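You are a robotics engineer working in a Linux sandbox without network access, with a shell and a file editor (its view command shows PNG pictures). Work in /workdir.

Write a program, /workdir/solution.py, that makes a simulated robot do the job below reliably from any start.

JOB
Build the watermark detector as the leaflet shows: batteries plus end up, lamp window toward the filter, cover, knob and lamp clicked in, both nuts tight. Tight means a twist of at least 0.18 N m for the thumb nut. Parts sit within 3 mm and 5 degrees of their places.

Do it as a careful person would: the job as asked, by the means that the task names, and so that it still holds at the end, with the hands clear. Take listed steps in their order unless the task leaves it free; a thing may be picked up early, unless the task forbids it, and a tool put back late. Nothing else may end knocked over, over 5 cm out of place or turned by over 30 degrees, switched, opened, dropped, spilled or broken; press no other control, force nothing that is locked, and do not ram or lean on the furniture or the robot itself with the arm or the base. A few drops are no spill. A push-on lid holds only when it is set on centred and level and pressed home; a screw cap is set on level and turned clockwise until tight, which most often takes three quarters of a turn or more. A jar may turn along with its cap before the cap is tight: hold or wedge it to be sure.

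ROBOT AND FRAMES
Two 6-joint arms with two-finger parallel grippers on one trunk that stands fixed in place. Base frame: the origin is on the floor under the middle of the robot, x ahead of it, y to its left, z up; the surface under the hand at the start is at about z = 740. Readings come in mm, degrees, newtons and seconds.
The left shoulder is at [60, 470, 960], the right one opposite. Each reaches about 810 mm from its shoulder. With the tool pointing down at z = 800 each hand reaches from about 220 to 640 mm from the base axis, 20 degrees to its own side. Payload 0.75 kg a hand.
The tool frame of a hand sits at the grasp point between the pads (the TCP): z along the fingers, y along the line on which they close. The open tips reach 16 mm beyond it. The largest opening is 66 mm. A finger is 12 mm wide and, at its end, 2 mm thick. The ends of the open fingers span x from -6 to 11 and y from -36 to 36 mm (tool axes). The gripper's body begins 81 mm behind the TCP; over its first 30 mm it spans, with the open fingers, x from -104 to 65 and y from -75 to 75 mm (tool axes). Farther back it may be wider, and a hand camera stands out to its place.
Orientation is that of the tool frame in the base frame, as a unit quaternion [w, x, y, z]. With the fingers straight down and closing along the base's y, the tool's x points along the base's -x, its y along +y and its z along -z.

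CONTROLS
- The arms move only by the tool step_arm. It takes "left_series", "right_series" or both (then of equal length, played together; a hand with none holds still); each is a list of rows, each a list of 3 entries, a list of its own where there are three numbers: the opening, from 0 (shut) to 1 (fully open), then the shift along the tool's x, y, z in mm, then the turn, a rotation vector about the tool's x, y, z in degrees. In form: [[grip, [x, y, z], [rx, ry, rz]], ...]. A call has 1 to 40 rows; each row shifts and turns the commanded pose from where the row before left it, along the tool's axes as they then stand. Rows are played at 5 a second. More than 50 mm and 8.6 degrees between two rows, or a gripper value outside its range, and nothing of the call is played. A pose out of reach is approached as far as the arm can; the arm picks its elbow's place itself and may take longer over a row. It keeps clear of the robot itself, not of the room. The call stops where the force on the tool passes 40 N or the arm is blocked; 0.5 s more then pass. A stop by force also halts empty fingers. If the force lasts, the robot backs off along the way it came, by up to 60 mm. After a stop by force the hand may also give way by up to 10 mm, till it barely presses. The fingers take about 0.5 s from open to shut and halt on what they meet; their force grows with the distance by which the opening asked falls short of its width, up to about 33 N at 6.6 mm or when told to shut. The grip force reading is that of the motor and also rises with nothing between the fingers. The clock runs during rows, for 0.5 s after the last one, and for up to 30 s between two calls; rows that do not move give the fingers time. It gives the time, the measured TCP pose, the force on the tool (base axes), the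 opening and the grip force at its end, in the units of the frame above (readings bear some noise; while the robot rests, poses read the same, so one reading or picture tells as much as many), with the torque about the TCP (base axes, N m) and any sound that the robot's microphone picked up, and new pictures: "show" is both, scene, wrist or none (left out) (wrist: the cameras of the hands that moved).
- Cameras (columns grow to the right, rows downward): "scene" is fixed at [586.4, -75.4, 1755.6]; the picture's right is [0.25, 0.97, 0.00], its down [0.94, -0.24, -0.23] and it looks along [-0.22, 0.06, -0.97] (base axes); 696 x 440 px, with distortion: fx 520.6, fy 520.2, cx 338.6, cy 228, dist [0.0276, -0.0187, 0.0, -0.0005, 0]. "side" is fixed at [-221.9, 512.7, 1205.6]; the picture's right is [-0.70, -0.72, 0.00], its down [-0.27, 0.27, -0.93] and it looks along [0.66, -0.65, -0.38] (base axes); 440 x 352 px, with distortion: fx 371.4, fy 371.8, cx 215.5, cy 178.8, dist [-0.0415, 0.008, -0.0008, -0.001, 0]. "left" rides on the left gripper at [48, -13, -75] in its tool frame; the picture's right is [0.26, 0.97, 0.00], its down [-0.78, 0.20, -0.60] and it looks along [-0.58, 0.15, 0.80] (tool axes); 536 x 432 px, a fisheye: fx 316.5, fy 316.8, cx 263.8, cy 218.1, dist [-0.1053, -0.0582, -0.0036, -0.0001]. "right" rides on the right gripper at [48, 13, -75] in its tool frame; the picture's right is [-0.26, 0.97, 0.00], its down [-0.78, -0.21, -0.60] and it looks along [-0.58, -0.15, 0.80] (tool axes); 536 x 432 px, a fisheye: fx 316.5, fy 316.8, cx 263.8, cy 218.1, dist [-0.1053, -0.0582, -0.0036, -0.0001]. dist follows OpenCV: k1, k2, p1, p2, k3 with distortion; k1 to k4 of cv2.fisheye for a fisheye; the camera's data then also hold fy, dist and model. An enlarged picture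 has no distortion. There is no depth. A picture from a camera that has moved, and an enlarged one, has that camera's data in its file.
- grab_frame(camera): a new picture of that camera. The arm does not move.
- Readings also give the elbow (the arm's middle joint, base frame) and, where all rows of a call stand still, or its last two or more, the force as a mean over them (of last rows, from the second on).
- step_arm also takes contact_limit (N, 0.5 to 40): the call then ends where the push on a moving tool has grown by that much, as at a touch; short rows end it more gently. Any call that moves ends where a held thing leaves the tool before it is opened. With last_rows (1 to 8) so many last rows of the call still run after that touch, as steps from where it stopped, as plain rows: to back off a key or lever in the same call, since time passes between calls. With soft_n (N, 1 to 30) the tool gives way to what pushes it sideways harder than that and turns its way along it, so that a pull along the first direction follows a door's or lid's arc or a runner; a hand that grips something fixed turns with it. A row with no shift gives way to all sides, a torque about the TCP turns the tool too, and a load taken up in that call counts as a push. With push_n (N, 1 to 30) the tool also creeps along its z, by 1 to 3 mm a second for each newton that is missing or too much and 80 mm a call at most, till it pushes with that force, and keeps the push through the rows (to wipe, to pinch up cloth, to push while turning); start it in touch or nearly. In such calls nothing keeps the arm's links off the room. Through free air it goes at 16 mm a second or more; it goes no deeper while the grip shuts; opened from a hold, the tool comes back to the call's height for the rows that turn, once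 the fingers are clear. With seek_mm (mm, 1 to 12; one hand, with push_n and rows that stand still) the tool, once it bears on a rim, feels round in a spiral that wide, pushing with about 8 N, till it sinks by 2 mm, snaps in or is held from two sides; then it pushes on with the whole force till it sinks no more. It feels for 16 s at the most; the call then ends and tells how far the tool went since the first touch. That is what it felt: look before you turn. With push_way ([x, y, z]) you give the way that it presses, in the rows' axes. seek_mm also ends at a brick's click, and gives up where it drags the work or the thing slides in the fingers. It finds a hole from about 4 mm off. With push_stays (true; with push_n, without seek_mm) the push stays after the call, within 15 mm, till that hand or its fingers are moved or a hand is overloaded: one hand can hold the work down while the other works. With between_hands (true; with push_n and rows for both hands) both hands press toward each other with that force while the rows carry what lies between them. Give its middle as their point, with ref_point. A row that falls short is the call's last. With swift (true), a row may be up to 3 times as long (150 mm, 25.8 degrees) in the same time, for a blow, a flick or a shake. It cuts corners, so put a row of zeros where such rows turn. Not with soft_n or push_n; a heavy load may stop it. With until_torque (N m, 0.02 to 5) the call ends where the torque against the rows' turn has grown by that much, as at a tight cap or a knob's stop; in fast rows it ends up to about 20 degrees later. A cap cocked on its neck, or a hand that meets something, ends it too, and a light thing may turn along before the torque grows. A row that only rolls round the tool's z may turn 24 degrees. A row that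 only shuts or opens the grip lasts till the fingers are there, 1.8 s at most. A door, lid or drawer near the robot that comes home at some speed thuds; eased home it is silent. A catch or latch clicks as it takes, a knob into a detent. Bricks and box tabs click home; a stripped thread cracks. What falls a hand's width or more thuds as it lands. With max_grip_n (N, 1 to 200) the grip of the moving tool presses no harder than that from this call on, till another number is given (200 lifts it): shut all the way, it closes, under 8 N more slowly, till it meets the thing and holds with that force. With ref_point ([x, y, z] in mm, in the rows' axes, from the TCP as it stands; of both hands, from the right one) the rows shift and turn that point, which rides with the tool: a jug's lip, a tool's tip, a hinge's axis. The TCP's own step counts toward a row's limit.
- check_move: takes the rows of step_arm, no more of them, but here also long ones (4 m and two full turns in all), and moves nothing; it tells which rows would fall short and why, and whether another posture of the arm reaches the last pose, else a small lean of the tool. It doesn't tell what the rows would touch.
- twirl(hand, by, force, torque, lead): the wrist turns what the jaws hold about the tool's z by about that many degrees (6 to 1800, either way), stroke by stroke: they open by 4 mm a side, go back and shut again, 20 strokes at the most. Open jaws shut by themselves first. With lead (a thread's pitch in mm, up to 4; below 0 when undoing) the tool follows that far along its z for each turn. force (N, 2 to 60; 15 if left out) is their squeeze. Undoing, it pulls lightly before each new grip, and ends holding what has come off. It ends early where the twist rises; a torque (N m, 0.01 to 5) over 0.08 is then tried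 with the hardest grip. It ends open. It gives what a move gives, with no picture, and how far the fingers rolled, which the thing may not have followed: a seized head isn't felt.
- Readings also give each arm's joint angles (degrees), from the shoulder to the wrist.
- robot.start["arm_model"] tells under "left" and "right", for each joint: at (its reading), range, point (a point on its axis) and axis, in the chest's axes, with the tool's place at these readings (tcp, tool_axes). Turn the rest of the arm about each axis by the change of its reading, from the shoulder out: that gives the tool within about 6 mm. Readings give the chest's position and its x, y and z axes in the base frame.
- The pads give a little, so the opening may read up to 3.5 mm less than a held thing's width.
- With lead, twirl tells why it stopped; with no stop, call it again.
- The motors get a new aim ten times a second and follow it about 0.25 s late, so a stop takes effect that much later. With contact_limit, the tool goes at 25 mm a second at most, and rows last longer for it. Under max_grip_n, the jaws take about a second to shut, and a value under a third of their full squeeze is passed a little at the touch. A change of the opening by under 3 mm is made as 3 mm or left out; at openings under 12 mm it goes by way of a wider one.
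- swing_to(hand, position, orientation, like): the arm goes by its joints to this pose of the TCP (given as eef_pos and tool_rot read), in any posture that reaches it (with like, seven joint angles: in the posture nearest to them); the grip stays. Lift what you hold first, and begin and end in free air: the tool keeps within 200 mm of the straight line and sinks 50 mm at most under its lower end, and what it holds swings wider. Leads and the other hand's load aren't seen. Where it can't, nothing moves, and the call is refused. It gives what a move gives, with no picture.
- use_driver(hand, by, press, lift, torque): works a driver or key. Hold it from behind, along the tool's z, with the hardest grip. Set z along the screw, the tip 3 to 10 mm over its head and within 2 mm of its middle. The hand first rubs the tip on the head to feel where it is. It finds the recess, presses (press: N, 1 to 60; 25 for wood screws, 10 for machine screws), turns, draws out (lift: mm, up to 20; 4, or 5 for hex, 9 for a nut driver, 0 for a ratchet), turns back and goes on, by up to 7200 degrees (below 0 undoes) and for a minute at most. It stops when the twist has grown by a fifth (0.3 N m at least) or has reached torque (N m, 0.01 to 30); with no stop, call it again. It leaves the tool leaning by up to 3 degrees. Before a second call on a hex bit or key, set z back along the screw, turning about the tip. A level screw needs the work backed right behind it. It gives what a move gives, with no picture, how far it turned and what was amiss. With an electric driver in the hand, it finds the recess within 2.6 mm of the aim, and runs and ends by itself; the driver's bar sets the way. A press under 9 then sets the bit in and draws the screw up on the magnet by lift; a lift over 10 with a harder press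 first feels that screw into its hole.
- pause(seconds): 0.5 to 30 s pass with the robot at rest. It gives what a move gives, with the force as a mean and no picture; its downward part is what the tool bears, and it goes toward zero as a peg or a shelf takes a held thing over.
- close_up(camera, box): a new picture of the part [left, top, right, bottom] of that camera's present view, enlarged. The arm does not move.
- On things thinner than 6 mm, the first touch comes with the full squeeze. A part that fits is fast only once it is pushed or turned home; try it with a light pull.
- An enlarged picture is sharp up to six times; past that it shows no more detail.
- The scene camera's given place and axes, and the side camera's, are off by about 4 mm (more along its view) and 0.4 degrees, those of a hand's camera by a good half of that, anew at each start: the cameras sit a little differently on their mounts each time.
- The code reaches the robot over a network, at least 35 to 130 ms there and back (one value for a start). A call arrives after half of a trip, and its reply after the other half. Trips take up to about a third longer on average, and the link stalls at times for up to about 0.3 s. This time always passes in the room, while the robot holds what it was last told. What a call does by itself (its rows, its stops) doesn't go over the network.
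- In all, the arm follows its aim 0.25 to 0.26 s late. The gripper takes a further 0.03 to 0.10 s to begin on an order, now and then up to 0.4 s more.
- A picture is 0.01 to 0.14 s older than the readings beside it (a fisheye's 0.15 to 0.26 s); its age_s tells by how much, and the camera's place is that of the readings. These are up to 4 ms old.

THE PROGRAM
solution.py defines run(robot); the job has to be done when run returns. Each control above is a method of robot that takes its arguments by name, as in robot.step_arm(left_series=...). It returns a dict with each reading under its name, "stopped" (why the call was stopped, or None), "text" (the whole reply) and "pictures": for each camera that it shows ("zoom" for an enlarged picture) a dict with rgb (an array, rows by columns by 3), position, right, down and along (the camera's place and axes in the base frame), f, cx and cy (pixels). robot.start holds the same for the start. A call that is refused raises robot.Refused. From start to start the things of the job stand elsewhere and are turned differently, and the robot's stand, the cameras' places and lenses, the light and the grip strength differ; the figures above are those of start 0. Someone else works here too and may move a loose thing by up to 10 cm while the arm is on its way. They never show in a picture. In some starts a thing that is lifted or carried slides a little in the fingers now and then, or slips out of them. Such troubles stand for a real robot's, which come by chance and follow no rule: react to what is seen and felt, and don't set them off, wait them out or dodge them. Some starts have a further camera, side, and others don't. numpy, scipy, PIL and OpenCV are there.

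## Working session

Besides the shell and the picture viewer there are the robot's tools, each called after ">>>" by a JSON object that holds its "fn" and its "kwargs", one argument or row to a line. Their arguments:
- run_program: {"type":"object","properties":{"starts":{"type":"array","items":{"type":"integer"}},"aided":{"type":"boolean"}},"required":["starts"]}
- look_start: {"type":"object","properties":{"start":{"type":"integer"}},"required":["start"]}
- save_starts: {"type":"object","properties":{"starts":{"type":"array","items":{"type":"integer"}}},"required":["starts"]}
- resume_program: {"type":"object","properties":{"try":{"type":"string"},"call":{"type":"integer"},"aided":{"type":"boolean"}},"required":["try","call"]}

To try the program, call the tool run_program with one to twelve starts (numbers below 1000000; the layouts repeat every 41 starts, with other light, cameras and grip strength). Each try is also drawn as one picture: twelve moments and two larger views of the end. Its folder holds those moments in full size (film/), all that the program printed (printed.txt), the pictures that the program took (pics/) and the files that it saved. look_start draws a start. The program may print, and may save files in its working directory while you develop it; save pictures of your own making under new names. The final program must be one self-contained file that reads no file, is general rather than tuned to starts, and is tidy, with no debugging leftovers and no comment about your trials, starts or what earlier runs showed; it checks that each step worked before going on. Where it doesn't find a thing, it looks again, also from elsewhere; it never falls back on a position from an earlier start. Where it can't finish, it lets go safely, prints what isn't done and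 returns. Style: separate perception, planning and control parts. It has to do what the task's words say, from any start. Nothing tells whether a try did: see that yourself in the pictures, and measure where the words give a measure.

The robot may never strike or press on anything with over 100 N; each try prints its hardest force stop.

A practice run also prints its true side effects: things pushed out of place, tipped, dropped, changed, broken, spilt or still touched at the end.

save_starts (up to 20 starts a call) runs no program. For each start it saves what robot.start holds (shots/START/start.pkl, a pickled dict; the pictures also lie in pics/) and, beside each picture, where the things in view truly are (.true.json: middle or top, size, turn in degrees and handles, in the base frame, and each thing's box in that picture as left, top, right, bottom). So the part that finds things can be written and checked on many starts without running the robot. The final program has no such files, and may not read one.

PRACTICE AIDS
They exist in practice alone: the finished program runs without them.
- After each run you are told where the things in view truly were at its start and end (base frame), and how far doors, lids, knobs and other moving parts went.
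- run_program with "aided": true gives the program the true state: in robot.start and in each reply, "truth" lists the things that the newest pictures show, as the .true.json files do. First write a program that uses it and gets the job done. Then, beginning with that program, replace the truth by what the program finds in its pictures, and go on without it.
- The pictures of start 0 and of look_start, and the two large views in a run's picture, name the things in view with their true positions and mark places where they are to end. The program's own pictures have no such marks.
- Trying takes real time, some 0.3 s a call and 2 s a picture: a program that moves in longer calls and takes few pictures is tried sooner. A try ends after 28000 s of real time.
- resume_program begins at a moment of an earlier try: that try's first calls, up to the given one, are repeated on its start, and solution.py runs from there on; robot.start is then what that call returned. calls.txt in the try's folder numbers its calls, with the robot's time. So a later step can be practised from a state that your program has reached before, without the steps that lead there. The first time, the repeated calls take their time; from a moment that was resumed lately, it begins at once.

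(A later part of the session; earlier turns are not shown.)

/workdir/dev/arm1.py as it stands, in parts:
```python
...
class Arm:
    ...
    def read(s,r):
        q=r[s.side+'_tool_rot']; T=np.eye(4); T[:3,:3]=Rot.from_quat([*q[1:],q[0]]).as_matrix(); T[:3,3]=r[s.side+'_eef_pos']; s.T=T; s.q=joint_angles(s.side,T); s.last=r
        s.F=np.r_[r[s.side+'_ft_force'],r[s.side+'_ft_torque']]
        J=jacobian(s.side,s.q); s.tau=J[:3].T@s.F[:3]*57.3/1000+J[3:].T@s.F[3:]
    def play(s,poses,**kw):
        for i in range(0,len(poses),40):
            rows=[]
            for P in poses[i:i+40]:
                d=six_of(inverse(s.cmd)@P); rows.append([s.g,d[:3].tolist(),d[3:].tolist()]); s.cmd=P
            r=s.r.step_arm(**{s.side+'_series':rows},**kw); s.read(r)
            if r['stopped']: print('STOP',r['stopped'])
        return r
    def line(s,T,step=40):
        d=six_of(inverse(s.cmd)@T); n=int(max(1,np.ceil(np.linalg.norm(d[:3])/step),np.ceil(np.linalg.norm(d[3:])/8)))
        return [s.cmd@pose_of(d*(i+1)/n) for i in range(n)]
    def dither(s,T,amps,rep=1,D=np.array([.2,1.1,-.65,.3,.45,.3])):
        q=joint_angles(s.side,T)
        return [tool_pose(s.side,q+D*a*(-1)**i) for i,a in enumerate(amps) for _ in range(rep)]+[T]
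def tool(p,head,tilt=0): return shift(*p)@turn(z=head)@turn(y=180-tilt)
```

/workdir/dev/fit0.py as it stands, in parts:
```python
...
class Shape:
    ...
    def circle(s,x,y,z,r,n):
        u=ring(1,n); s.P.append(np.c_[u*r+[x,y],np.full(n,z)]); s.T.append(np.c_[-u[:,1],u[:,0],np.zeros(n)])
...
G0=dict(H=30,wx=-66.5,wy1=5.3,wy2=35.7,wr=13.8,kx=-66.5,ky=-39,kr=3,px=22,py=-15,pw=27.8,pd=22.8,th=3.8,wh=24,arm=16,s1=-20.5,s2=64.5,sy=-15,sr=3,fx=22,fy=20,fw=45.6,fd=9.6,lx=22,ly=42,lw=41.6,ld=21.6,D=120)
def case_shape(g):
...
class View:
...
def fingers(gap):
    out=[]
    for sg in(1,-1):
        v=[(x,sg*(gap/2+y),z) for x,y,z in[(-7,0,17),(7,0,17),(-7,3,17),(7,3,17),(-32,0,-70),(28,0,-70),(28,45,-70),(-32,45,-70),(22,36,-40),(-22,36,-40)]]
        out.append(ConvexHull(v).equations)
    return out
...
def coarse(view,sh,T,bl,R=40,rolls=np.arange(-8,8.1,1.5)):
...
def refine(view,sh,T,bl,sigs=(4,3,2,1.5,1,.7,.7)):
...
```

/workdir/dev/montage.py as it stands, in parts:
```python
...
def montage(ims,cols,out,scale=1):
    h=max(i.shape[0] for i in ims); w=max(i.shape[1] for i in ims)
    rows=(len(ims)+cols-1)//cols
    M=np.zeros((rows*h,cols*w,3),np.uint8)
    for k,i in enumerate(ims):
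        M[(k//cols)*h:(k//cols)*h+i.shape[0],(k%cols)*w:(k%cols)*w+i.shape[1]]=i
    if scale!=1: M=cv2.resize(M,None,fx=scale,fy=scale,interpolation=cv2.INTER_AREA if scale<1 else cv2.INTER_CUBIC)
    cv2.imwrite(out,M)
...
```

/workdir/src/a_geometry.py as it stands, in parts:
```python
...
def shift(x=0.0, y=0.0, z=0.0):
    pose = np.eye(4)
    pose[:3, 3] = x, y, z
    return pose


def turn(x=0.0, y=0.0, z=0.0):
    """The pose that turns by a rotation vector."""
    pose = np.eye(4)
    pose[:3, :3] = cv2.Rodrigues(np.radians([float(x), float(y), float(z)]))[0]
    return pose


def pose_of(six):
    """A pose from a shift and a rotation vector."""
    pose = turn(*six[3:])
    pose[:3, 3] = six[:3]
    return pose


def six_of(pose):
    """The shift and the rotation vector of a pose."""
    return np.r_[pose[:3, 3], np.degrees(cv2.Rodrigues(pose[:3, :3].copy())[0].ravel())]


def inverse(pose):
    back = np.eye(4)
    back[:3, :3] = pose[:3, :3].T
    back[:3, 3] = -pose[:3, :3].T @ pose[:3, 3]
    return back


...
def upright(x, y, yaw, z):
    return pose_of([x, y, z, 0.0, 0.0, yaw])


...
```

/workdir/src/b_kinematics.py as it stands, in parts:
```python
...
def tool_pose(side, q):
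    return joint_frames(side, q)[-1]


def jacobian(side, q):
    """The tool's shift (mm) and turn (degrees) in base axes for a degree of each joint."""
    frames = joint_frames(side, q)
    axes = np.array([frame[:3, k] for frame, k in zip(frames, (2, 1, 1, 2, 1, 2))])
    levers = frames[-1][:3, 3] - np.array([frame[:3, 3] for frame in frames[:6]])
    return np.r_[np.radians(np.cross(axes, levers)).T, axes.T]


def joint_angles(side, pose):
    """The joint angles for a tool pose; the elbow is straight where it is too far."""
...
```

>>> {"fn": "run_program", "kwargs": {
  "starts": [0,41]
}}

```text
start 0: the program ran to its end; ended at 123 s after 80 calls; force stops 1, the hardest at 40 N; side effects: none; picture: runs/007_start0/film.png
truly, at the start (base frame, mm): detector case middle [446.0, -25.0, 792.0], turned -88.0 degrees; anvil plate middle [342.0, -177.0, 746.0], turned -68.0 degrees; stamp carrier middle [292.0, -88.0, 745.0], turned 142.0 degrees; acrylic block middle [326.0, -274.0, 754.0], turned 118.0 degrees; pressure bridge middle [440.0, -302.0, 744.0], turned 84.0 degrees; battery middle [272.0, -14.0, 765.0], turned 118.0 degrees; battery middle [534.0, 129.0, 765.0], turned 0.0 degrees; orange filter middle [580.0, 212.0, 775.0], turned -106.0 degrees; thumb nut middle [327.0, -1.0, 747.0], turned 52.0 degrees; thumb nut middle [396.0, 105.0, 747.0], turned -170.0 degrees; battery cover middle [490.0, 244.0, 760.0], turned 95.0 degrees; plug-in lamp middle [583.0, -102.0, 766.0], turned -98.0 degrees; dimmer knob middle [343.0, 161.0, 748.0], turned 134.0 degrees; filter stand middle [580.0, 212.0, 748.0], turned -106.0 degrees; title plate middle [400.0, 415.0, 754.0], turned -90.0 degrees; cover rack middle [445.0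, 415.0, 745.0], turned -90.0 degrees
truly, at the end (base frame, mm): detector case middle [446.0, -25.0, 792.0], turned -88.0 degrees; anvil plate middle [342.0, -177.0, 746.0], turned -68.0 degrees; stamp carrier middle [292.0, -88.0, 745.0], turned 142.0 degrees; acrylic block middle [326.0, -274.0, 754.0], turned 118.0 degrees; pressure bridge middle [440.0, -302.0, 744.0], turned 84.0 degrees; battery middle [272.0, -14.0, 765.0], turned 118.0 degrees; battery middle [534.0, 129.0, 765.0], turned 0.0 degrees; orange filter middle [580.0, 212.0, 775.0], turned -106.0 degrees; thumb nut middle [327.0, -1.0, 747.0], turned 52.0 degrees; thumb nut middle [396.0, 105.0, 747.0], turned -170.0 degrees; battery cover middle [490.0, 244.0, 760.0], turned 95.0 degrees; plug-in lamp middle [583.0, -102.0, 766.0], turned -98.0 degrees; dimmer knob middle [343.0, 161.0, 748.0], turned 134.0 degrees; title plate middle [400.0, 415.0, 754.0], turned -90.0 degrees; cover rack middle [445.0, 415.0, 745.0], turned -90.0 degrees; album cover middle [485.0, 415.0, 753.0], turned -90.0 degrees

start 41: the program ran to its end; ended at 124 s after 80 calls; force stops 1, the hardest at 41 N; side effects: none; picture: runs/007_start41/film.png
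truly, at the start (base frame, mm): detector case middle [446.0, -25.0, 792.0], turned -88.0 degrees; anvil plate middle [342.0, -177.0, 746.0], turned -68.0 degrees; stamp carrier middle [292.0, -88.0, 745.0], turned 142.0 degrees; acrylic block middle [326.0, -274.0, 754.0], turned 118.0 degrees; pressure bridge middle [440.0, -302.0, 744.0], turned 84.0 degrees; battery middle [272.0, -14.0, 765.0], turned 118.0 degrees; battery middle [534.0, 129.0, 765.0], turned 0.0 degrees; orange filter middle [580.0, 212.0, 775.0], turned -106.0 degrees; thumb nut middle [327.0, -1.0, 747.0], turned 52.0 degrees; thumb nut middle [396.0, 105.0, 747.0], turned -170.0 degrees; battery cover middle [490.0, 244.0, 760.0], turned 95.0 degrees; plug-in lamp middle [583.0, -102.0, 766.0], turned -98.0 degrees; dimmer knob middle [343.0, 161.0, 748.0], turned 134.0 degrees; filter stand middle [580.0, 212.0, 748.0], turned -106.0 degrees; title plate middle [400.0, 415.0, 754.0], turned -90.0 degrees; cover rack middle [445.0, 415.0, 745.0], turned -90.0 degrees
truly, at the end (base frame, mm): detector case middle [446.0, -25.0, 792.0], turned -88.0 degrees; anvil plate middle [342.0, -177.0, 746.0], turned -68.0 degrees; stamp carrier middle [292.0, -88.0, 745.0], turned 142.0 degrees; acrylic block middle [326.0, -274.0, 754.0], turned 118.0 degrees; pressure bridge middle [440.0, -302.0, 744.0], turned 84.0 degrees; battery middle [272.0, -14.0, 765.0], turned 118.0 degrees; battery middle [534.0, 129.0, 765.0], turned 0.0 degrees; orange filter middle [580.0, 212.0, 775.0], turned -106.0 degrees; thumb nut middle [327.0, -1.0, 747.0], turned 52.0 degrees; thumb nut middle [396.0, 105.0, 747.0], turned -170.0 degrees; battery cover middle [490.0, 244.0, 760.0], turned 95.0 degrees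; plug-in lamp middle [583.0, -102.0, 766.0], turned -98.0 degrees; dimmer knob middle [343.0, 161.0, 748.0], turned 134.0 degrees; title plate middle [400.0, 415.0, 754.0], turned -90.0 degrees; cover rack middle [445.0, 415.0, 745.0], turned -90.0 degrees; album cover middle [485.0, 415.0, 753.0], turned -90.0 degrees
```

```bash
cd /workdir; cat runs/007_start0/out.txt; head -25 runs/007_start41/out.txt
```

```text
none [-0.5  1.8  6.1] [-0.18  0.56  0.21  0.03 -0.01 -0.28] [ 0.57 -0.52 -0.52  0.24 -0.15  0.  ]
none [  1.3   1.4 -14.1] [ 0.01 -2.04  0.8   0.05 -0.09 -0.1 ] [-0.56  0.04 -1.41 -0.19 -1.3   0.02]
none [-2.2 -0.5  2.5] [-0.19  0.55 -0.46  0.06  0.01 -0.3 ] [-0.14  0.57  1.8  -0.04  1.18  0.01]
none [-1.1 -2.2  2.8] [ 0.05  0.45 -0.22 -0.01 -0.48 -0.05] [ 0.32  0.41  1.42  0.14  1.06 -0.01]
fast [-0.1  0.3 -2.9] [ 0.02 -0.51  0.31 -0.12 -0.26  0.09] [ 0.09 -0.44 -1.    0.03 -0.59  0.01]
fast [-0.7 -1.5 -9.9] [ 0.02 -1.28  0.27  0.04 -0.58  0.07] [ 0.15  0.96  0.75  0.1   0.14 -0.  ]
fast [-0.5  0.5 -1.3] [-0.1  -0.2   0.08  0.05 -0.04 -0.05] [ 0.47  0.03 -0.47  0.15 -0.39 -0.03]
fast [-1.2  0.2 -2.9] [-0.01 -0.38  0.09 -0.28 -0.21 -0.06] [ 0.05 -0.2  -0.21  0.02 -0.07 -0.01]
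fastbig [-1.4 -0.6 -7.8] [-0.15 -0.9   0.04  0.16 -0.27 -0.12] [-0.3  -0.11 -0.46 -0.09 -0.3   0.01]
fastbig [-1.  -0.8 -9.5] [-0.06 -0.95 -0.22  0.06  0.08 -0.02] [ 0.01  0.46 -0.31  0.01 -0.46 -0.  ]
fastbig [-2.4 -1.8 -7.3] [-0.06 -0.53 -0.52 -0.1  -0.08  0.01] [-0.22  0.39  1.03 -0.12  0.69  0.02]
fastbig [-1.8 -0.2 -8.4] [-0.08 -0.7  -0.43 -0.19  0.32  0.01] [-0.11  0.19 -0.19 -0.01 -0.27  0.01]
slow [-2.3 -0.3 -7.2] [-0.18 -0.53 -0.49 -0.03  0.25 -0.12] [-0.13 -0.13 -0.25 -0.04 -0.22  0.01]
slow [-2.1  0.2 -7.8] [-0.13 -0.7  -0.3  -0.19  0.19 -0.04] [ 0.23 -0.15 -0.94  0.06 -0.7   0.01]
slow [-2.3 -0.1 -5.8] [-0.17 -0.39 -0.46 -0.08  0.24 -0.1 ] [ 0.09 -0.14 -0.61 -0.04 -0.39  0.  ]
slow [-2.7 -0.1 -4.3] [-0.21 -0.27 -0.37 -0.08  0.03 -0.29] [-0.24 -0.3  -0.15 -0.09  0.06 -0.01]
amp 1 3 [-3.2  0.5 -3.8] [-0.23 -0.33 -0.17 -0.24 -0.15 -0.29] [-0.05  0.32  0.24 -0.03  0.12 -0.02]
amp 1 4 [-2.4  0.  -4.8] [-0.21 -0.27 -0.46 -0.02  0.22 -0.3 ] [ 0.29 -0.22  0.11  0.08  0.13  0.02]
amp 1.5 3 [-3.3  0.3 -3.7] [-0.23 -0.28 -0.24 -0.24 -0.14 -0.29] [-0.28  0.65  0.84 -0.13  0.41  0.  ]
amp 1.5 4 [-2.6  0.7 -4.5] [-0.24 -0.32 -0.33 -0.12  0.19 -0.16] [-0.18  0.01 -0.2  -0.09 -0.21  0.01]
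amp 2 3 [-4.5  0.8 -5. ] [-0.37 -0.46 -0.18 -0.25 -0.27 -0.27] [ 0.32  0.42  0.86  0.12  0.47 -0.02]
amp 2 4 [-2.4 -0.5 -6.5] [-0.19 -0.37 -0.62  0.02  0.33 -0.3 ] [-0.29  0.47  0.58 -0.16  0.2   0.01]
pause [-2.6 -0.1 -5.7] [-0.22  0.57  0.58 -0.16  0.16 -0.04]
pause [-2.6  0.  -5.4] [-0.17 -0.59 -0.45 -0.15 -0.07 -0.02]
pause [-2.7  0.1 -5.3] [ 0.17  0.32  0.05  0.03 -0.09  0.  ]
right press 769.0 [ 555.  -217.8  768.6] [-0.23  0.28 -0.66 -0.61 -0.24 -0.  ] [-2.7  -1.1   2.   -0.08  0.06 -0.01] [ 0.13 -0.47  0.45  0.01  0.67  0.01]
right press 763.0 [ 556.5 -217.2  765.4] [-0.22  0.61 -0.73 -0.61  0.02  0.02] [-2.6  -1.3  -0.3  -0.08  0.07 -0.01] [ 0.    0.83  1.1  -0.03  0.68  0.01]
right press 757.0 [ 556.3 -217.2  759.3] [-0.21  0.56 -0.66 -0.67 -0.11  0.06] [-2.1  -0.4   1.6  -0.05  0.08 -0.02] [ 0.31 -0.38  0.31  0.11  0.51  0.02]
right press 751.0 [ 556.4 -217.3  755.5] [-0.19  0.78 -0.66 -0.67 -0.33  0.08] [-6.1  -3.7   6.6  -0.04  0.1  -0.01] [-0.31 -2.11  0.58 -0.08  1.53  0.01]
right press 745.0 [ 556.6 -217.3  755.5] [-0.2   1.47 -0.81 -0.62 -0.77  0.05] [-11.4   -6.3   13.5   -0.06   0.26   0.04] [-0.21 -4.6   0.73 -0.03  2.87 -0.04]
right press 739.0 [ 556.8 -217.3  755.4] [-0.19  2.08 -0.82 -0.62 -1.37  0.05] [-18.    -9.6   20.9   -0.13   0.38   0.04] [-0.18 -7.08  1.2  -0.03  4.48 -0.04]
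right press 733.0 [ 557.1 -217.2  755.1] [-0.19  2.65 -0.79 -0.62 -1.96  0.17] [-24.6  -13.    27.6   -0.22   0.56   0.09] [-0.15 -9.09  1.93 -0.06  6.17 -0.08]
STOP stopped in row 2 (right hand): the force on the tool passed its limit at 40 N (the readings are from after the stop); the commanded pose is now the measured one
right press 727.0 [ 557.1 -215.9  755.7] [-0.23  3.35 -0.84 -0.84 -2.51  0.22] [-0.8   0.2   0.    0.07 -0.06  0.  ] [ 0.3   0.04  0.11  0.13  0.04 -0.  ]
left press 769.0 [281.4 287.7 774.4] [ 0.13  1.03  0.11  0.13 -0.49  0.02] [-1.    1.1   1.9   0.08  0.09 -0.02] [ 0.04 -0.15  0.51  0.04  0.41  0.02]
left press 763.0 [281.3 287.6 768.1] [ 0.16  0.99  0.08  0.13 -0.42  0.05] [-0.4   0.7   1.7   0.09  0.03 -0.02] [ 0.06 -0.26  0.18  0.07  0.23  0.02]
left press 757.0 [281.4 287.6 762.9] [ 0.15  1.15  0.08  0.14 -0.58  0.03] [-0.7   1.    1.8   0.09  0.13 -0.03] [ 0.06 -0.13  0.45  0.05  0.39  0.03]
left press 751.0 [281.5 287.5 756.9] [ 0.15  1.15  0.08  0.14 -0.58  0.02] [-0.2   2.6   6.7   0.14  0.14  0.02] [ 0.56 -1.36  0.14  0.15  0.54 -0.02]
left press 745.0 [281.7 287.6 756.8] [ 0.11  2.35  0.04  0.15 -1.75 -0.02] [-6.9  10.1  34.8   0.24  0.5  -0.04] [ 0.94 -7.07  1.33  0.27  2.81  0.04]
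none [-0.8 -0.7  5.2] [-0.03  0.62 -0.06  0.01 -0.31 -0.13] [ 0.17 -1.01 -0.82  0.08 -0.14  0.  ]
none [  1.3  -1.  -13.6] [ 0.18 -1.47 -0.11  0.01  0.4   0.23] [-0.21 -0.31 -1.6  -0.12 -1.28  0.01]
none [-3.2 -0.9  2.5] [-0.24  0.87 -1.01  0.01  0.39 -0.18] [-0.49  0.36  1.28 -0.25  0.86 -0.04]
none [-1.3 -2.2  3.5] [ 0.05  0.62 -0.39 -0.06 -0.34  0.22] [ 0.21  0.29  1.23  0.05  0.96 -0.04]
fast [-1.1  0.2 -0.2] [-0.09  0.02 -0.08 -0.06 -0.05 -0.03] [-0.51 -0.35 -0.34 -0.21 -0.1  -0.01]
fast [ -0.6   0.1 -10.8] [-0.02 -1.25  0.06 -0.1   0.07  0.05] [-0.05 -0.11 -1.18 -0.02 -0.93  0.03]
fast [-0.6 -0.5 -2.7] [ 0.   -0.21 -0.16 -0.07  0.01  0.07] [-0.11  0.17  0.13 -0.06  0.    0.02]
fast [-0.8 -1.3 -3.5] [ 0.01 -0.52  0.21  0.02 -0.61  0.16] [-0.24  0.25  0.74 -0.14  0.49  0.01]
fastbig [-0.4  0.  -6.2] [-0.01 -0.67 -0.05 -0.08  0.11 -0.04] [-0.01 -0.09 -0.59 -0.05 -0.47 -0.02]
fastbig [-1.5  0.  -7.3] [-0.14 -0.81 -0.02  0.01 -0.09 -0.09] [-0.33 -0.23 -0.97 -0.1  -0.68 -0.  ]
fastbig [-1.2  0.2 -6.3] [-0.09 -0.6  -0.18 -0.08  0.17 -0.13] [ 0.02 -0.41 -0.8  -0.03 -0.46 -0.04]
fastbig [-1.6 -0.4 -8.1] [-0.12 -0.76 -0.27  0.01  0.1   0.03] [ 0.28  0.33  0.43  0.07  0.16 -0.01]
slow [-2.1 -0.3 -7.4] [-0.14 -0.64 -0.34 -0.09  0.11 -0.32] [-0.22 -0.22 -1.19 -0.06 -0.84  0.02]
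slow [-2.4 -1.1 -5.9] [-0.15 -0.44 -0.39  0.01 -0.09 -0.1 ] [-0.02  0.87  0.72  0.01  0.24 -0.02]
slow [-1.5 -0.7 -5. ] [-0.12 -0.32 -0.43  0.08  0.18 -0.23] [0.08 0.55 0.83 0.03 0.38 0.  ]
slow [-3.4 -0.8 -7.6] [-0.26 -0.43 -0.73  0.01  0.24 -0.46] [-0.17  0.75  0.75 -0.08  0.26 -0.01]
amp 1 3 [-1.9 -0.1 -5. ] [-0.15 -0.53 -0.07 -0.03 -0.17 -0.25] [-0.06  0.41  0.25 -0.02  0.04  0.02]
amp 1 4 [-1.5  0.1 -5.7] [-0.2  -0.41 -0.4   0.14  0.34 -0.32] [-0.25  0.25 -0.01 -0.1  -0.19 -0.01]
amp 1.5 3 [-2.3 -0.3 -5.2] [-0.18 -0.45 -0.24 -0.03 -0.08 -0.12] [ 0.03 -0.26  0.27 -0.    0.35 -0.03]
amp 1.5 4 [-1.7 -0.4 -6.2] [-0.24 -0.48 -0.38  0.28  0.18 -0.23] [-0.65  0.36  0.51 -0.3   0.26 -0.01]
amp 2 3 [-2.9  1.1 -4.7] [-0.27 -0.44 -0.16 -0.18  0.04 -0.33] [-0.28 -0.46 -0.88 -0.12 -0.5   0.02]
amp 2 4 [-1.6 -1.3 -6.6] [-0.07 -0.34 -0.7   0.02  0.37 -0.12] [ 0.08 -0.01 -0.21 -0.   -0.19 -0.03]
pause [-2.2 -2.  -5.8] [ 0.18  0.59  0.59  0.03  0.18 -0.05]
pause [-2.1 -1.7 -5.3] [-0.42  0.43  0.52 -0.16  0.22  0.04]
pause [-1.8 -1.5 -4.4] [ 0.12  0.27  0.28  0.04  0.1  -0.01]
```

```bash
cd /workdir; python3 - <<'E'
s=open('dev/arm1.py').read()
s=s.replace("s.T=T; s.q=joint_angles(s.side,T); s.last=r","""s.last=r
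        j=r[s.side+'_joint angles']; sg=-1 if s.side=='left' else 1; q=np.array([sg*j[0],j[1],j[3],sg*j[4],j[5],sg*j[6]]); P=tool_pose(s.side,q)
        W=1/np.array([.06]*3+[.04]*3); A=jacobian(s.side,q)*W[:,None]; e=np.r_[T[:3,3]-P[:3,3],six_of(T@inverse(P))[3:]]*W
        s.q=q+np.linalg.solve(A.T@A+np.eye(6)/.035**2,A.T@e); s.T=tool_pose(s.side,s.q)""")
open('dev/arm1.py','w').write(s)
E
cat src/a_geometry.py src/b_kinematics.py dev/arm1.py - > solution.py <<'E'
def run(robot):
    sys.stdout=open('out.txt','w',1)
    L=Arm(robot,'left');R=Arm(robot,'right'); log=[]
    L.play(L.line(tool([250,400,1050],-20)))
    D=np.array([.05,.3,-.15,.08,.12,.08])
    for A,T in((R,tool([360,-60,900],50)),(L,tool([300,250,880],-40))):
        A.play(A.line(T)); q=joint_angles(A.side,T)
        for d in [1]*8+[-1]*14+[1]*14+[0]*4:
            q=q+d*D; A.play([tool_pose(A.side,q)]*2); log.append((A.side,'ramp',q,A.q,A.F,A.last['time_s']))
        A.play(A.line(shift(z=60)@T))
    for A,p in((R,[540,-220,860]),(L,[280,290,860])):
        A.g=0
        A.play(A.line(tool([*p[:2],930],0)));A.play(A.line(tool([*p[:2],775],0),15))
        F0=A.F.copy()
        for i in range(16):
            r=A.play([shift(z=-3)@A.cmd]*2)
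            if A.F[2]>F0[2]+4 or r['stopped']: break
        q=joint_angles(A.side,A.cmd); J=jacobian(A.side,A.q)
        push=-J[2]*.0573/np.array([3,4,4,2,2.8,1])
        for f in(0,5,10,15,20):
            A.play([tool_pose(A.side,q+f*push)]*4); log.append((A.side,'push',q+f*push,A.q,A.F,A.last['time_s'])); print(A.side,f,A.T[:3,3],q+f*push-A.q,A.F,A.tau)
        q=q+20*push
        for j in (0,2,3,4):
            for d in(.6,-.6,0):
                qq=q+np.eye(6)[j]*d; A.play([tool_pose(A.side,qq)]*4); print(A.side,j,d,A.T[:3,3],qq-A.q,A.F[:3],A.tau)
        A.play(A.line(tool([*p[:2],790],0),15));A.play(A.line(tool([*p[:2],760],0),5))
        r=A.play([A.cmd]*10,push_n=15); print(r['text'])
        r=A.play([A.cmd]*3); print(A.T[:3,3],A.F)
        A.play(A.line(tool([*p[:2],930],0)));print(A.T[:3,3],A.F)
    pickle.dump(log,open('log.pkl','wb'))
E
```

```text
(no output)
```

>>> {"fn": "run_program", "kwargs": {
  "starts": [0,82],
  "aided": true
}}

```text
start 0: the program ran to its end; ended at 175 s after 151 calls; force stops 2, the hardest at 45 N; side effects: none; picture: runs/008_start0/film.png
truly, at the start (base frame, mm): detector case middle [446.0, -25.0, 792.0], turned -88.0 degrees; anvil plate middle [342.0, -177.0, 746.0], turned -68.0 degrees; stamp carrier middle [292.0, -88.0, 745.0], turned 142.0 degrees; acrylic block middle [326.0, -274.0, 754.0], turned 118.0 degrees; pressure bridge middle [440.0, -302.0, 744.0], turned 84.0 degrees; battery middle [272.0, -14.0, 765.0], turned 118.0 degrees; battery middle [534.0, 129.0, 765.0], turned 0.0 degrees; orange filter middle [580.0, 212.0, 775.0], turned -106.0 degrees; thumb nut middle [327.0, -1.0, 747.0], turned 52.0 degrees; thumb nut middle [396.0, 105.0, 747.0], turned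 -170.0 degrees; battery cover middle [490.0, 244.0, 760.0], turned 95.0 degrees; plug-in lamp middle [583.0, -102.0, 766.0], turned -98.0 degrees; dimmer knob middle [343.0, 161.0, 748.0], turned 134.0 degrees; filter stand middle [580.0, 212.0, 748.0], turned -106.0 degrees; title plate middle [400.0, 415.0, 754.0], turned -90.0 degrees; cover rack middle [445.0, 415.0, 745.0], turned -90.0 degrees
truly, at the end (base frame, mm): detector case middle [446.0, -25.0, 792.0], turned -88.0 degrees; anvil plate middle [342.0, -177.0, 746.0], turned -68.0 degrees; stamp carrier middle [292.0, -88.0, 745.0], turned 142.0 degrees; acrylic block middle [326.0, -274.0, 754.0], turned 118.0 degrees; pressure bridge middle [440.0, -302.0, 744.0], turned 84.0 degrees; battery middle [272.0, -14.0, 765.0], turned 118.0 degrees; battery middle [534.0, 129.0, 765.0], turned 0.0 degrees; orange filter middle [580.0, 212.0, 775.0], turned -106.0 degrees; thumb nut middle [327.0, -1.0, 747.0], turned 52.0 degrees; thumb nut middle [396.0, 105.0, 747.0], turned -170.0 degrees; battery cover middle [490.0, 244.0, 760.0], turned 95.0 degrees; plug-in lamp middle [583.0, -102.0, 766.0], turned -98.0 degrees; dimmer knob middle [343.0, 161.0, 748.0], turned 134.0 degrees; title plate middle [400.0, 415.0, 754.0], turned -90.0 degrees; cover rack middle [445.0, 415.0, 745.0], turned -90.0 degrees; album cover middle [485.0, 415.0, 753.0], turned -90.0 degrees

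start 82: the program ran to its end; ended at 175 s after 151 calls; force stops 3, the hardest at 43 N; side effects: none; picture: runs/008_start82/film.png
truly, at the start (base frame, mm): detector case middle [446.0, -25.0, 792.0], turned -88.0 degrees; anvil plate middle [342.0, -177.0, 746.0], turned -68.0 degrees; stamp carrier middle [292.0, -88.0, 745.0], turned 142.0 degrees; acrylic block middle [326.0, -274.0, 754.0], turned 118.0 degrees; pressure bridge middle [440.0, -302.0, 744.0], turned 84.0 degrees; battery middle [272.0, -14.0, 765.0], turned 118.0 degrees; battery middle [534.0, 129.0, 765.0], turned 0.0 degrees; orange filter middle [580.0, 212.0, 775.0], turned -106.0 degrees; thumb nut middle [327.0, -1.0, 747.0], turned 52.0 degrees; thumb nut middle [396.0, 105.0, 747.0], turned -170.0 degrees; battery cover middle [490.0, 244.0, 760.0], turned 95.0 degrees; plug-in lamp middle [583.0, -102.0, 766.0], turned -98.0 degrees; dimmer knob middle [343.0, 161.0, 748.0], turned 134.0 degrees
truly, at the end (base frame, mm): detector case middle [446.0, -25.0, 792.0], turned -88.0 degrees; anvil plate middle [342.0, -177.0, 746.0], turned -68.0 degrees; stamp carrier middle [292.0, -88.0, 745.0], turned 142.0 degrees; acrylic block middle [326.0, -274.0, 754.0], turned 118.0 degrees; pressure bridge middle [440.0, -302.0, 744.0], turned 84.0 degrees; battery middle [272.0, -14.0, 765.0], turned 118.0 degrees; battery middle [534.0, 129.0, 765.0], turned 0.0 degrees; orange filter middle [580.0, 212.0, 775.0], turned -106.0 degrees; thumb nut middle [327.0, -1.0, 747.0], turned 52.0 degrees; thumb nut middle [396.0, 105.0, 747.0], turned -170.0 degrees; battery cover middle [490.0, 244.0, 760.0], turned 95.0 degrees; plug-in lamp middle [583.0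, -102.0, 766.0], turned -98.0 degrees; dimmer knob middle [343.0, 161.0, 748.0], turned 134.0 degrees; title plate middle [400.0, 415.0, 754.0], turned -90.0 degrees; cover rack middle [445.0, 415.0, 745.0], turned -90.0 degrees; album cover middle [485.0, 415.0, 753.0], turned -90.0 degrees
```

```bash
cd /workdir; grep -v -E "^(left_|right_|chest|time)" runs/008_start0/out.txt; cat > dev/plot.py <<'E'
import cv2,numpy as np
COL=[(200,0,0),(0,0,220),(0,150,0),(200,0,200),(0,160,200),(0,0,0),(120,120,0)]
def plot(series,title='',w=420,h=300,lines=True):
    im=np.full((h,w,3),255,np.uint8); A=np.concatenate([np.c_[x,y] for x,y in series]); lo=A.min(0); hi=A.max(0)+1e-9
    for k,(x,y) in enumerate(series):
        P=(np.c_[x,y]-lo)/(hi-lo); P=np.c_[45+P[:,0]*(w-55),h-20-P[:,1]*(h-40)].astype(np.int32)
        if lines: cv2.polylines(im,[P],False,COL[k%7],1,cv2.LINE_AA)
        for p in P: cv2.circle(im,tuple(p.tolist()),2,COL[k%7],-1)
    for t in(0,.25,.5,.75,1):
        cv2.putText(im,'%.3g'%(lo[1]+t*(hi[1]-lo[1])),(0,int(h-17-t*(h-40))),0,.35,(0,0,0)); cv2.putText(im,'%.3g'%(lo[0]+t*(hi[0]-lo[0])),(int(30+t*(w-60)),h-4),0,.35,(0,0,0))
    cv2.putText(im,title,(60,12),0,.45,(0,0,0)); return im
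E
python3 - <<'E'
import sys,pickle; sys.path.insert(0,'dev')
from plot import *; from montage import montage
S=[]
for n in(0,82):
    log=pickle.load(open(f'runs/008_start{n}/log.pkl','rb'))
    for s in('right','left'): S.append(np.array([e[2]-e[3] for e in log if e[0]==s and e[1]=='ramp']))
montage([plot([(np.arange(len(e)),e[:,j]) for e in S],f'joint {j}') for j in range(6)],3,'view/m.png')
E
```

```text
right 0 [ 541.24 -217.7   755.49] [-0.02  0.56  0.46 -0.42 -0.76  0.09] [-3.2  -2.8   8.8  -0.03  0.14  0.03] [-0.51 -3.8  -0.83 -0.15  0.96 -0.03]
right 5 [ 541.21 -217.69  755.5 ] [ 0.03  1.27  0.75 -0.57 -0.71  0.2 ] [-3.7  -3.1  14.2  -0.07  0.16  0.05] [-0.51 -6.58 -2.04 -0.18  1.1  -0.05]
right 10 [ 541.21 -217.9   755.52] [ 0.09  2.1   0.78 -0.71 -0.38  0.31] [-1.4  -3.1  21.7   0.02  0.23  0.03] [ -1.11 -11.05  -4.72  -0.24   0.69  -0.03]
right 15 [ 541.21 -218.01  755.59] [ 0.13  2.8   1.09 -0.81 -0.36  0.35] [ 1.5  -1.3  24.9  -0.02  0.3   0.04] [ -0.96 -13.4   -6.65  -0.18   0.09  -0.04]
right 20 [ 541.22 -218.09  755.68] [ 0.14  3.49  1.41 -0.8  -0.37  0.29] [ 0.7  -0.8  27.9  -0.01  0.26  0.08] [ -0.48 -14.97  -7.33  -0.06   0.14  -0.08]
right 0 0.6 [ 541.22 -218.19  755.6 ] [ 0.64  3.51  1.36 -0.48 -0.3   0.08] [ 1.2 -3.4 30.5] [ -1.94 -16.22  -7.77  -0.46   0.28   0.  ]
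right 0 -0.6 [ 541.2 -218.1  755.6] [-0.35  3.5   1.37 -1.14 -0.31  0.37] [ 0.3  1.5 30.1] [  0.74 -16.27  -8.12   0.45   0.04  -0.08]
right 0 0 [ 541.2  -218.2   755.51] [ 0.26  3.52  1.31 -1.14 -0.24  0.37] [ 1.9 -1.  30.7] [ -0.96 -16.66  -8.38  -0.04  -0.03   0.01]
right 2 0.6 [ 541.1  -218.29  755.61] [ 0.21  3.57  1.84 -1.   -0.21  0.32] [ 5.7  1.  30.8] [ -0.96 -17.61  -9.88  -0.06  -0.92   0.02]
right 2 -0.6 [ 541.18 -218.11  755.52] [ 0.2   3.54  0.67 -1.   -0.19  0.32] [-2.3 -2.6 29.8] [ -0.71 -15.21  -6.58   0.02   0.9    0.05]
right 2 0 [ 541.2  -218.2   755.59] [ 0.21  3.57  1.22 -1.   -0.15  0.32] [ 2.4 -1.3 31.8] [ -1.23 -17.32  -8.79  -0.2   -0.11   0.01]
right 3 0.6 [ 541.12 -218.29  755.49] [ 0.32  3.57  1.21 -0.71 -0.15  0.49] [ 2.6 -0.6 30. ] [ -0.88 -16.42  -8.45  -0.13  -0.18  -0.05]
right 3 -0.6 [ 541.23 -218.08  755.6 ] [ 0.1   3.58  1.22 -1.28 -0.12  0.03] [-1.3 -0.8 30.7] [ -0.07 -16.12  -7.48   0.18   0.48   0.01]
right 3 0 [ 541.23 -218.08  755.6 ] [ 0.1   3.58  1.22 -0.68 -0.12  0.03] [-1.2 -1.1 29.2] [ -0.25 -15.36  -7.12   0.14   0.43   0.02]
right 4 0.6 [ 541.15 -218.18  755.69] [ 0.11  3.6   1.2  -0.69  0.46  0.1 ] [ 2.6  1.1 26.3] [ -0.21 -14.82  -7.96   0.19  -0.57   0.08]
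right 4 -0.6 [ 541.24 -218.08  755.6 ] [ 0.14  3.58  1.21 -0.8  -0.71  0.19] [-4.3 -3.7 27.3] [ -0.72 -13.52  -5.27  -0.06   1.23   0.02]
right 4 0 [ 541.17 -218.18  755.6 ] [ 0.12  3.59  1.19 -0.74 -0.12  0.17] [ 1.9 -0.8 31.8] [ -0.89 -17.24  -8.68  -0.07  -0.03   0.03]
right joints allow a turn about the tool's z of: [140.0, -200.0]
[ 540.11 -218.09  755.38] [-11.1   -6.4   15.7   -0.04   0.2    0.05]
[ 536.16 -219.52  893.2 ] [-0.7  -0.5  -2.9   0.06 -0.06 -0.03]
left 0 [283.42 286.32 756.4 ] [-0.05  1.55  0.3   0.61 -0.89 -0.59] [-3.1   3.7  22.2   0.15  0.31 -0.04] [ 0.22 -5.12 -0.48  0.07  1.21  0.04]
left 5 [283.51 286.41 756.39] [-0.06  1.93  0.41  0.59 -0.76 -0.59] [-3.6   5.9  32.2   0.17  0.46 -0.02] [ 0.64 -7.52 -0.88  0.14  1.65  0.02]
left 10 [283.51 286.52 756.42] [-0.09  2.29  0.6   0.61 -0.82 -0.66] [-4.3   4.8  30.3  -0.02  0.2  -0.04] [ 0.24 -7.32 -1.01  0.05  1.31  0.04]
STOP stopped in row 3 (left hand): the force on the tool passed its limit at 45 N (the readings are from after the stop); the commanded pose is now the measured one
left 15 [283.33 287.61 756.69] [-0.27  2.74  0.7   0.74 -0.97 -0.97] [ 0.1   1.3  10.1  -0.02  0.11 -0.04] [ 0.27 -2.69 -0.96  0.09  0.19  0.04]
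left 20 [283.23 287.72 756.79] [-0.15  3.12  0.88  0.33 -1.06 -0.36] [-0.6   1.4   5.6  -0.01  0.06  0.  ] [ 0.2  -1.3  -0.09  0.04  0.29 -0.  ]
left 0 0.6 [283.31 288.01 756.69] [ 0.22  3.13  0.82  0.91 -0.95 -0.87] [-2.3 -0.7  9.6] [-0.61 -2.28 -0.46 -0.16  0.46  0.04]
left 0 -0.6 [283.21 287.91 756.76] [-0.77  3.14  0.82  0.3  -0.97 -0.68] [2.2 4.1 7.3] [ 1.33 -1.84 -0.49  0.4   0.24 -0.01]
left 0 0 [283.2  287.88 756.77] [-0.22  3.15  0.81  0.48 -0.95 -0.99] [ 1.1  2.8 11.8] [ 0.78 -2.96 -0.93  0.29  0.4   0.05]
left 2 0.6 [283.31 288.04 756.76] [-0.25  3.17  1.36  0.44 -0.86 -0.56] [ 4.3  0.  14. ] [ 0.74 -4.52 -3.28  0.23 -0.52  0.04]
left 2 -0.6 [284.62 286.33 757.11] [-0.15  3.11  0.43  0.45 -0.82 -0.47] [-1.4  0.9  2.6] [-0.06 -0.38  0.46 -0.    0.36  0.01]
left 2 0 [284.28 286.41 757.1 ] [-0.11  3.11  1.04  0.42 -0.94 -0.27] [-0.4  0.9  0.7] [ 0.11 -0.11  0.23  0.07  0.09  0.02]
left 3 0.6 [284.62 286.81 757.01] [-0.09  3.11  1.    0.62 -0.84 -0.26] [0.6 0.1 1.1] [ 0.13 -0.31 -0.25  0.02  0.   -0.  ]
left 3 -0.6 [283.52 286.07 756.98] [-0.11  3.12  0.95  0.31 -0.86 -0.59] [-0.2 -0.6  1.3] [-0.17 -0.4  -0.26 -0.05 -0.03 -0.  ]
left 3 0 [283.71 286.58 756.87] [-0.12  3.13  0.89  0.62 -0.76 -0.58] [ 0.4 -0.6  0.9] [-0.04 -0.29 -0.33 -0.04 -0.03 -0.02]
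left 4 0.6 [283.59 286.88 756.6 ] [-0.14  3.08  0.87  0.59 -0.16 -0.57] [ 3.2 -2.9  2.3] [-0.05 -1.58 -2.38 -0.05 -0.91 -0.01]
left 4 -0.6 [283.79 286.59 756.52] [-0.23  3.09  0.81  0.93 -1.13 -0.97] [-1.6 -0.3 11.7] [-0.37 -2.89 -0.83 -0.15  0.45  0.01]
left 4 0 [283.66 286.69 756.6 ] [-0.15  3.1   0.84  0.69 -0.65 -0.68] [-0.2 -1.   2.3] [-0.24 -0.88 -0.66 -0.11 -0.22 -0.02]
STOP stopped in row 8 (left hand): the force on the tool passed its limit at 42 N (the readings are from after the stop); the commanded pose is now the measured one
left joints allow a turn about the tool's z of: [210.0, -130.0]
stops so far: 2, the hardest at 45 N
stopped in row 8 (left hand): the force on the tool passed its limit at 42 N (the readings are from after the stop); the commanded pose is now the measured one
[289.92 281.67 756.94] [ 1.   -2.3  -1.6  -0.02 -0.05  0.01]
[281.26 288.12 920.61] [ 0.4  -0.1  -2.5  -0.07 -0.09  0.02]
```

View /workdir/view/m.png

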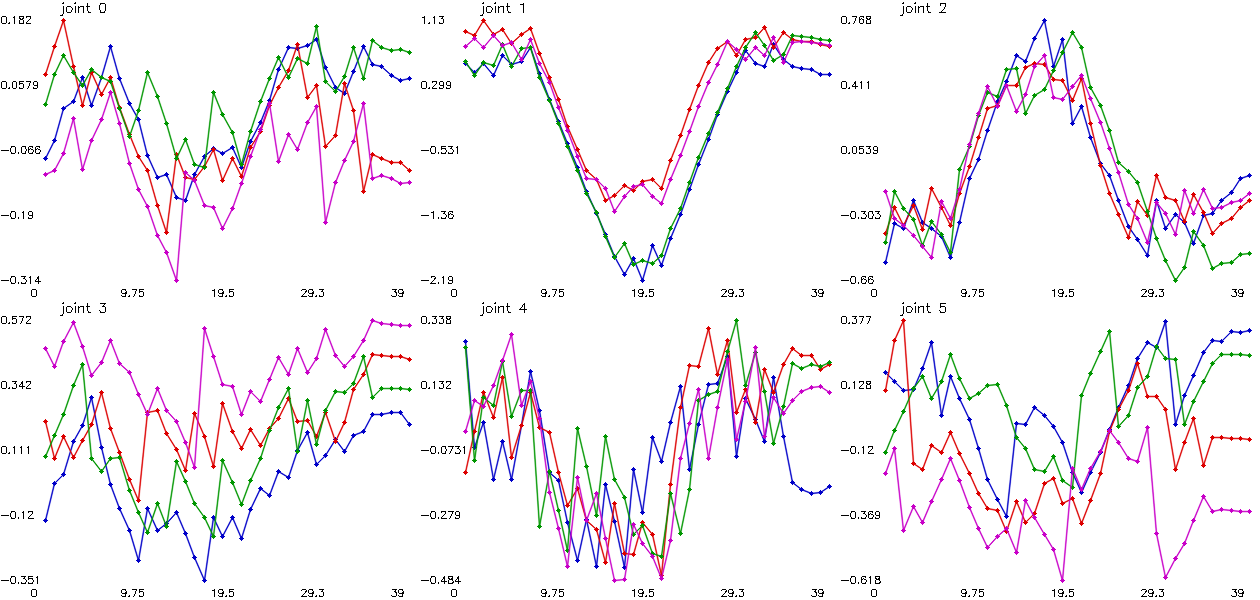

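```bash
cd /workdir; (cat src/a_geometry.py src/b_kinematics.py; tail -n +2 dev/fit0.py; cat dev/arm1.py -) > solution.py <<'E'
def run(robot):
    sys.stdout=open('out.txt','w',1)
    L=Arm(robot,'left');A=Arm(robot,'right'); log=[]
    L.play(L.line(tool([250,400,1050],-20)))
    T=tool([380,-70,930],20); A.play(A.line(T)+A.dither(T,np.linspace(1.5,.3,8),2))
    for name,d,n in(('0.01',[0,0,.01,0,0,0],1),('0.3',[0,0,.3,0,0,0],1),('0.3x9',[0,0,.3,0,0,0],9),('3',[0,0,3,0,0,0],1),('rot',[0,0,0,0,0,.05],1)):
        X=[]
        for i in range(14):
            A.play([T@pose_of(np.array(d)*((i+k+1)%2)) for k in range(n)]); X.append(np.r_[A.T[:3,3]-T[:3,3],A.q-joint_angles('right',T)])
        print(name); print(np.array(X).T)
    sh=case_shape(G0)
    def cs(r): return [x for x in r['truth'] if 'case' in x['name']][0]
    def look():
        r=A.play([A.cmd]*2,show='wrist'); c=cs(r); print(c,A.F,r['right_finger_gap'],r['right_grip_force']); W=upright(*c['centre'][:2],c['yaw'],c['foot_top_z'][0])
        v=View(r['pictures']['right']); M=inverse(A.T)@v.pose; bl=[(inverse(M),f) for f in fingers(r['right_finger_gap'])]
        T=coarse(v,sh,inverse(v.pose)@W,bl); T,fr,sd,ni=refine(v,sh,T,bl); print(fr,sd,ni,six_of(v.pose@T)); return v.pose@T
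    W=look()
    G=lambda z: tool([-2,-14,z],180)
    print(joint_angles('right',W@G(130)),joint_angles('right',W@G(50)))
    A.play(A.line(W@G(135))); W=look(); A.play(A.line(W@G(90),10)); W=look(); A.play(A.line(W@G(50),10)); print(six_of(inverse(W)@A.T))
    A.g=0; A.play([A.cmd]*3); look()
    A.play(A.line(shift(z=45)@A.cmd,5)); look(); print(A.T[:3,3])
    A.play(A.line(shift(z=45)@A.cmd,5)); look(); print(A.T[:3,3])
    A.play(A.line(shift(20,-110)@A.cmd@turn(z=15),10)); look()
    A.play(A.line(shift(z=-90)@A.cmd,5)); look()
    A.g=1; A.play([A.cmd]*3); A.play(A.line(shift(z=120)@A.cmd,10)); look()
E
```

```text
(no output)
```

>>> {"fn": "run_program", "kwargs": {
  "starts": [0],
  "aided": true
}}

```text
start 0: the program ran to its end; ended at 113 s after 91 calls; force stops 1, the hardest at 40 N; side effects: none; picture: runs/009_start0/film.png
truly, at the start (base frame, mm): detector case middle [446.0, -25.0, 792.0], turned -88.0 degrees; anvil plate middle [342.0, -177.0, 746.0], turned -68.0 degrees; stamp carrier middle [292.0, -88.0, 745.0], turned 142.0 degrees; acrylic block middle [326.0, -274.0, 754.0], turned 118.0 degrees; pressure bridge middle [440.0, -302.0, 744.0], turned 84.0 degrees; battery middle [272.0, -14.0, 765.0], turned 118.0 degrees; battery middle [534.0, 129.0, 765.0], turned 0.0 degrees; orange filter middle [580.0, 212.0, 775.0], turned -106.0 degrees; thumb nut middle [327.0, -1.0, 747.0], turned 52.0 degrees; thumb nut middle [396.0, 105.0, 747.0], turned -170.0 degrees; battery cover middle [490.0, 244.0, 760.0], turned 95.0 degrees; plug-in lamp middle [583.0, -102.0, 766.0], turned -98.0 degrees; dimmer knob middle [343.0, 161.0, 748.0], turned 134.0 degrees; filter stand middle [580.0, 212.0, 748.0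], turned -106.0 degrees; title plate middle [400.0, 415.0, 754.0], turned -90.0 degrees; cover rack middle [445.0, 415.0, 745.0], turned -90.0 degrees
truly, at the end (base frame, mm): detector case middle [438.0, -46.0, 792.0], turned -90.0 degrees; anvil plate middle [342.0, -177.0, 746.0], turned -68.0 degrees; stamp carrier middle [292.0, -88.0, 745.0], turned 142.0 degrees; acrylic block middle [326.0, -274.0, 754.0], turned 118.0 degrees; pressure bridge middle [440.0, -302.0, 744.0], turned 84.0 degrees; battery middle [272.0, -14.0, 765.0], turned 118.0 degrees; battery middle [534.0, 129.0, 765.0], turned 0.0 degrees; orange filter middle [580.0, 212.0, 775.0], turned -106.0 degrees; thumb nut middle [327.0, -1.0, 747.0], turned 52.0 degrees; thumb nut middle [396.0, 105.0, 747.0], turned -170.0 degrees; battery cover middle [490.0, 244.0, 760.0], turned 95.0 degrees; plug-in lamp middle [583.0, -102.0, 766.0], turned -98.0 degrees; dimmer knob middle [343.0, 161.0, 748.0], turned 134.0 degrees; filter stand middle [580.0, 212.0, 748.0], turned -106.0 degrees; title plate middle [400.0, 415.0, 754.0], turned -90.0 degrees; detector leaflet middle [757.0, 56.0, 873.0], turned -90.0 degrees
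```

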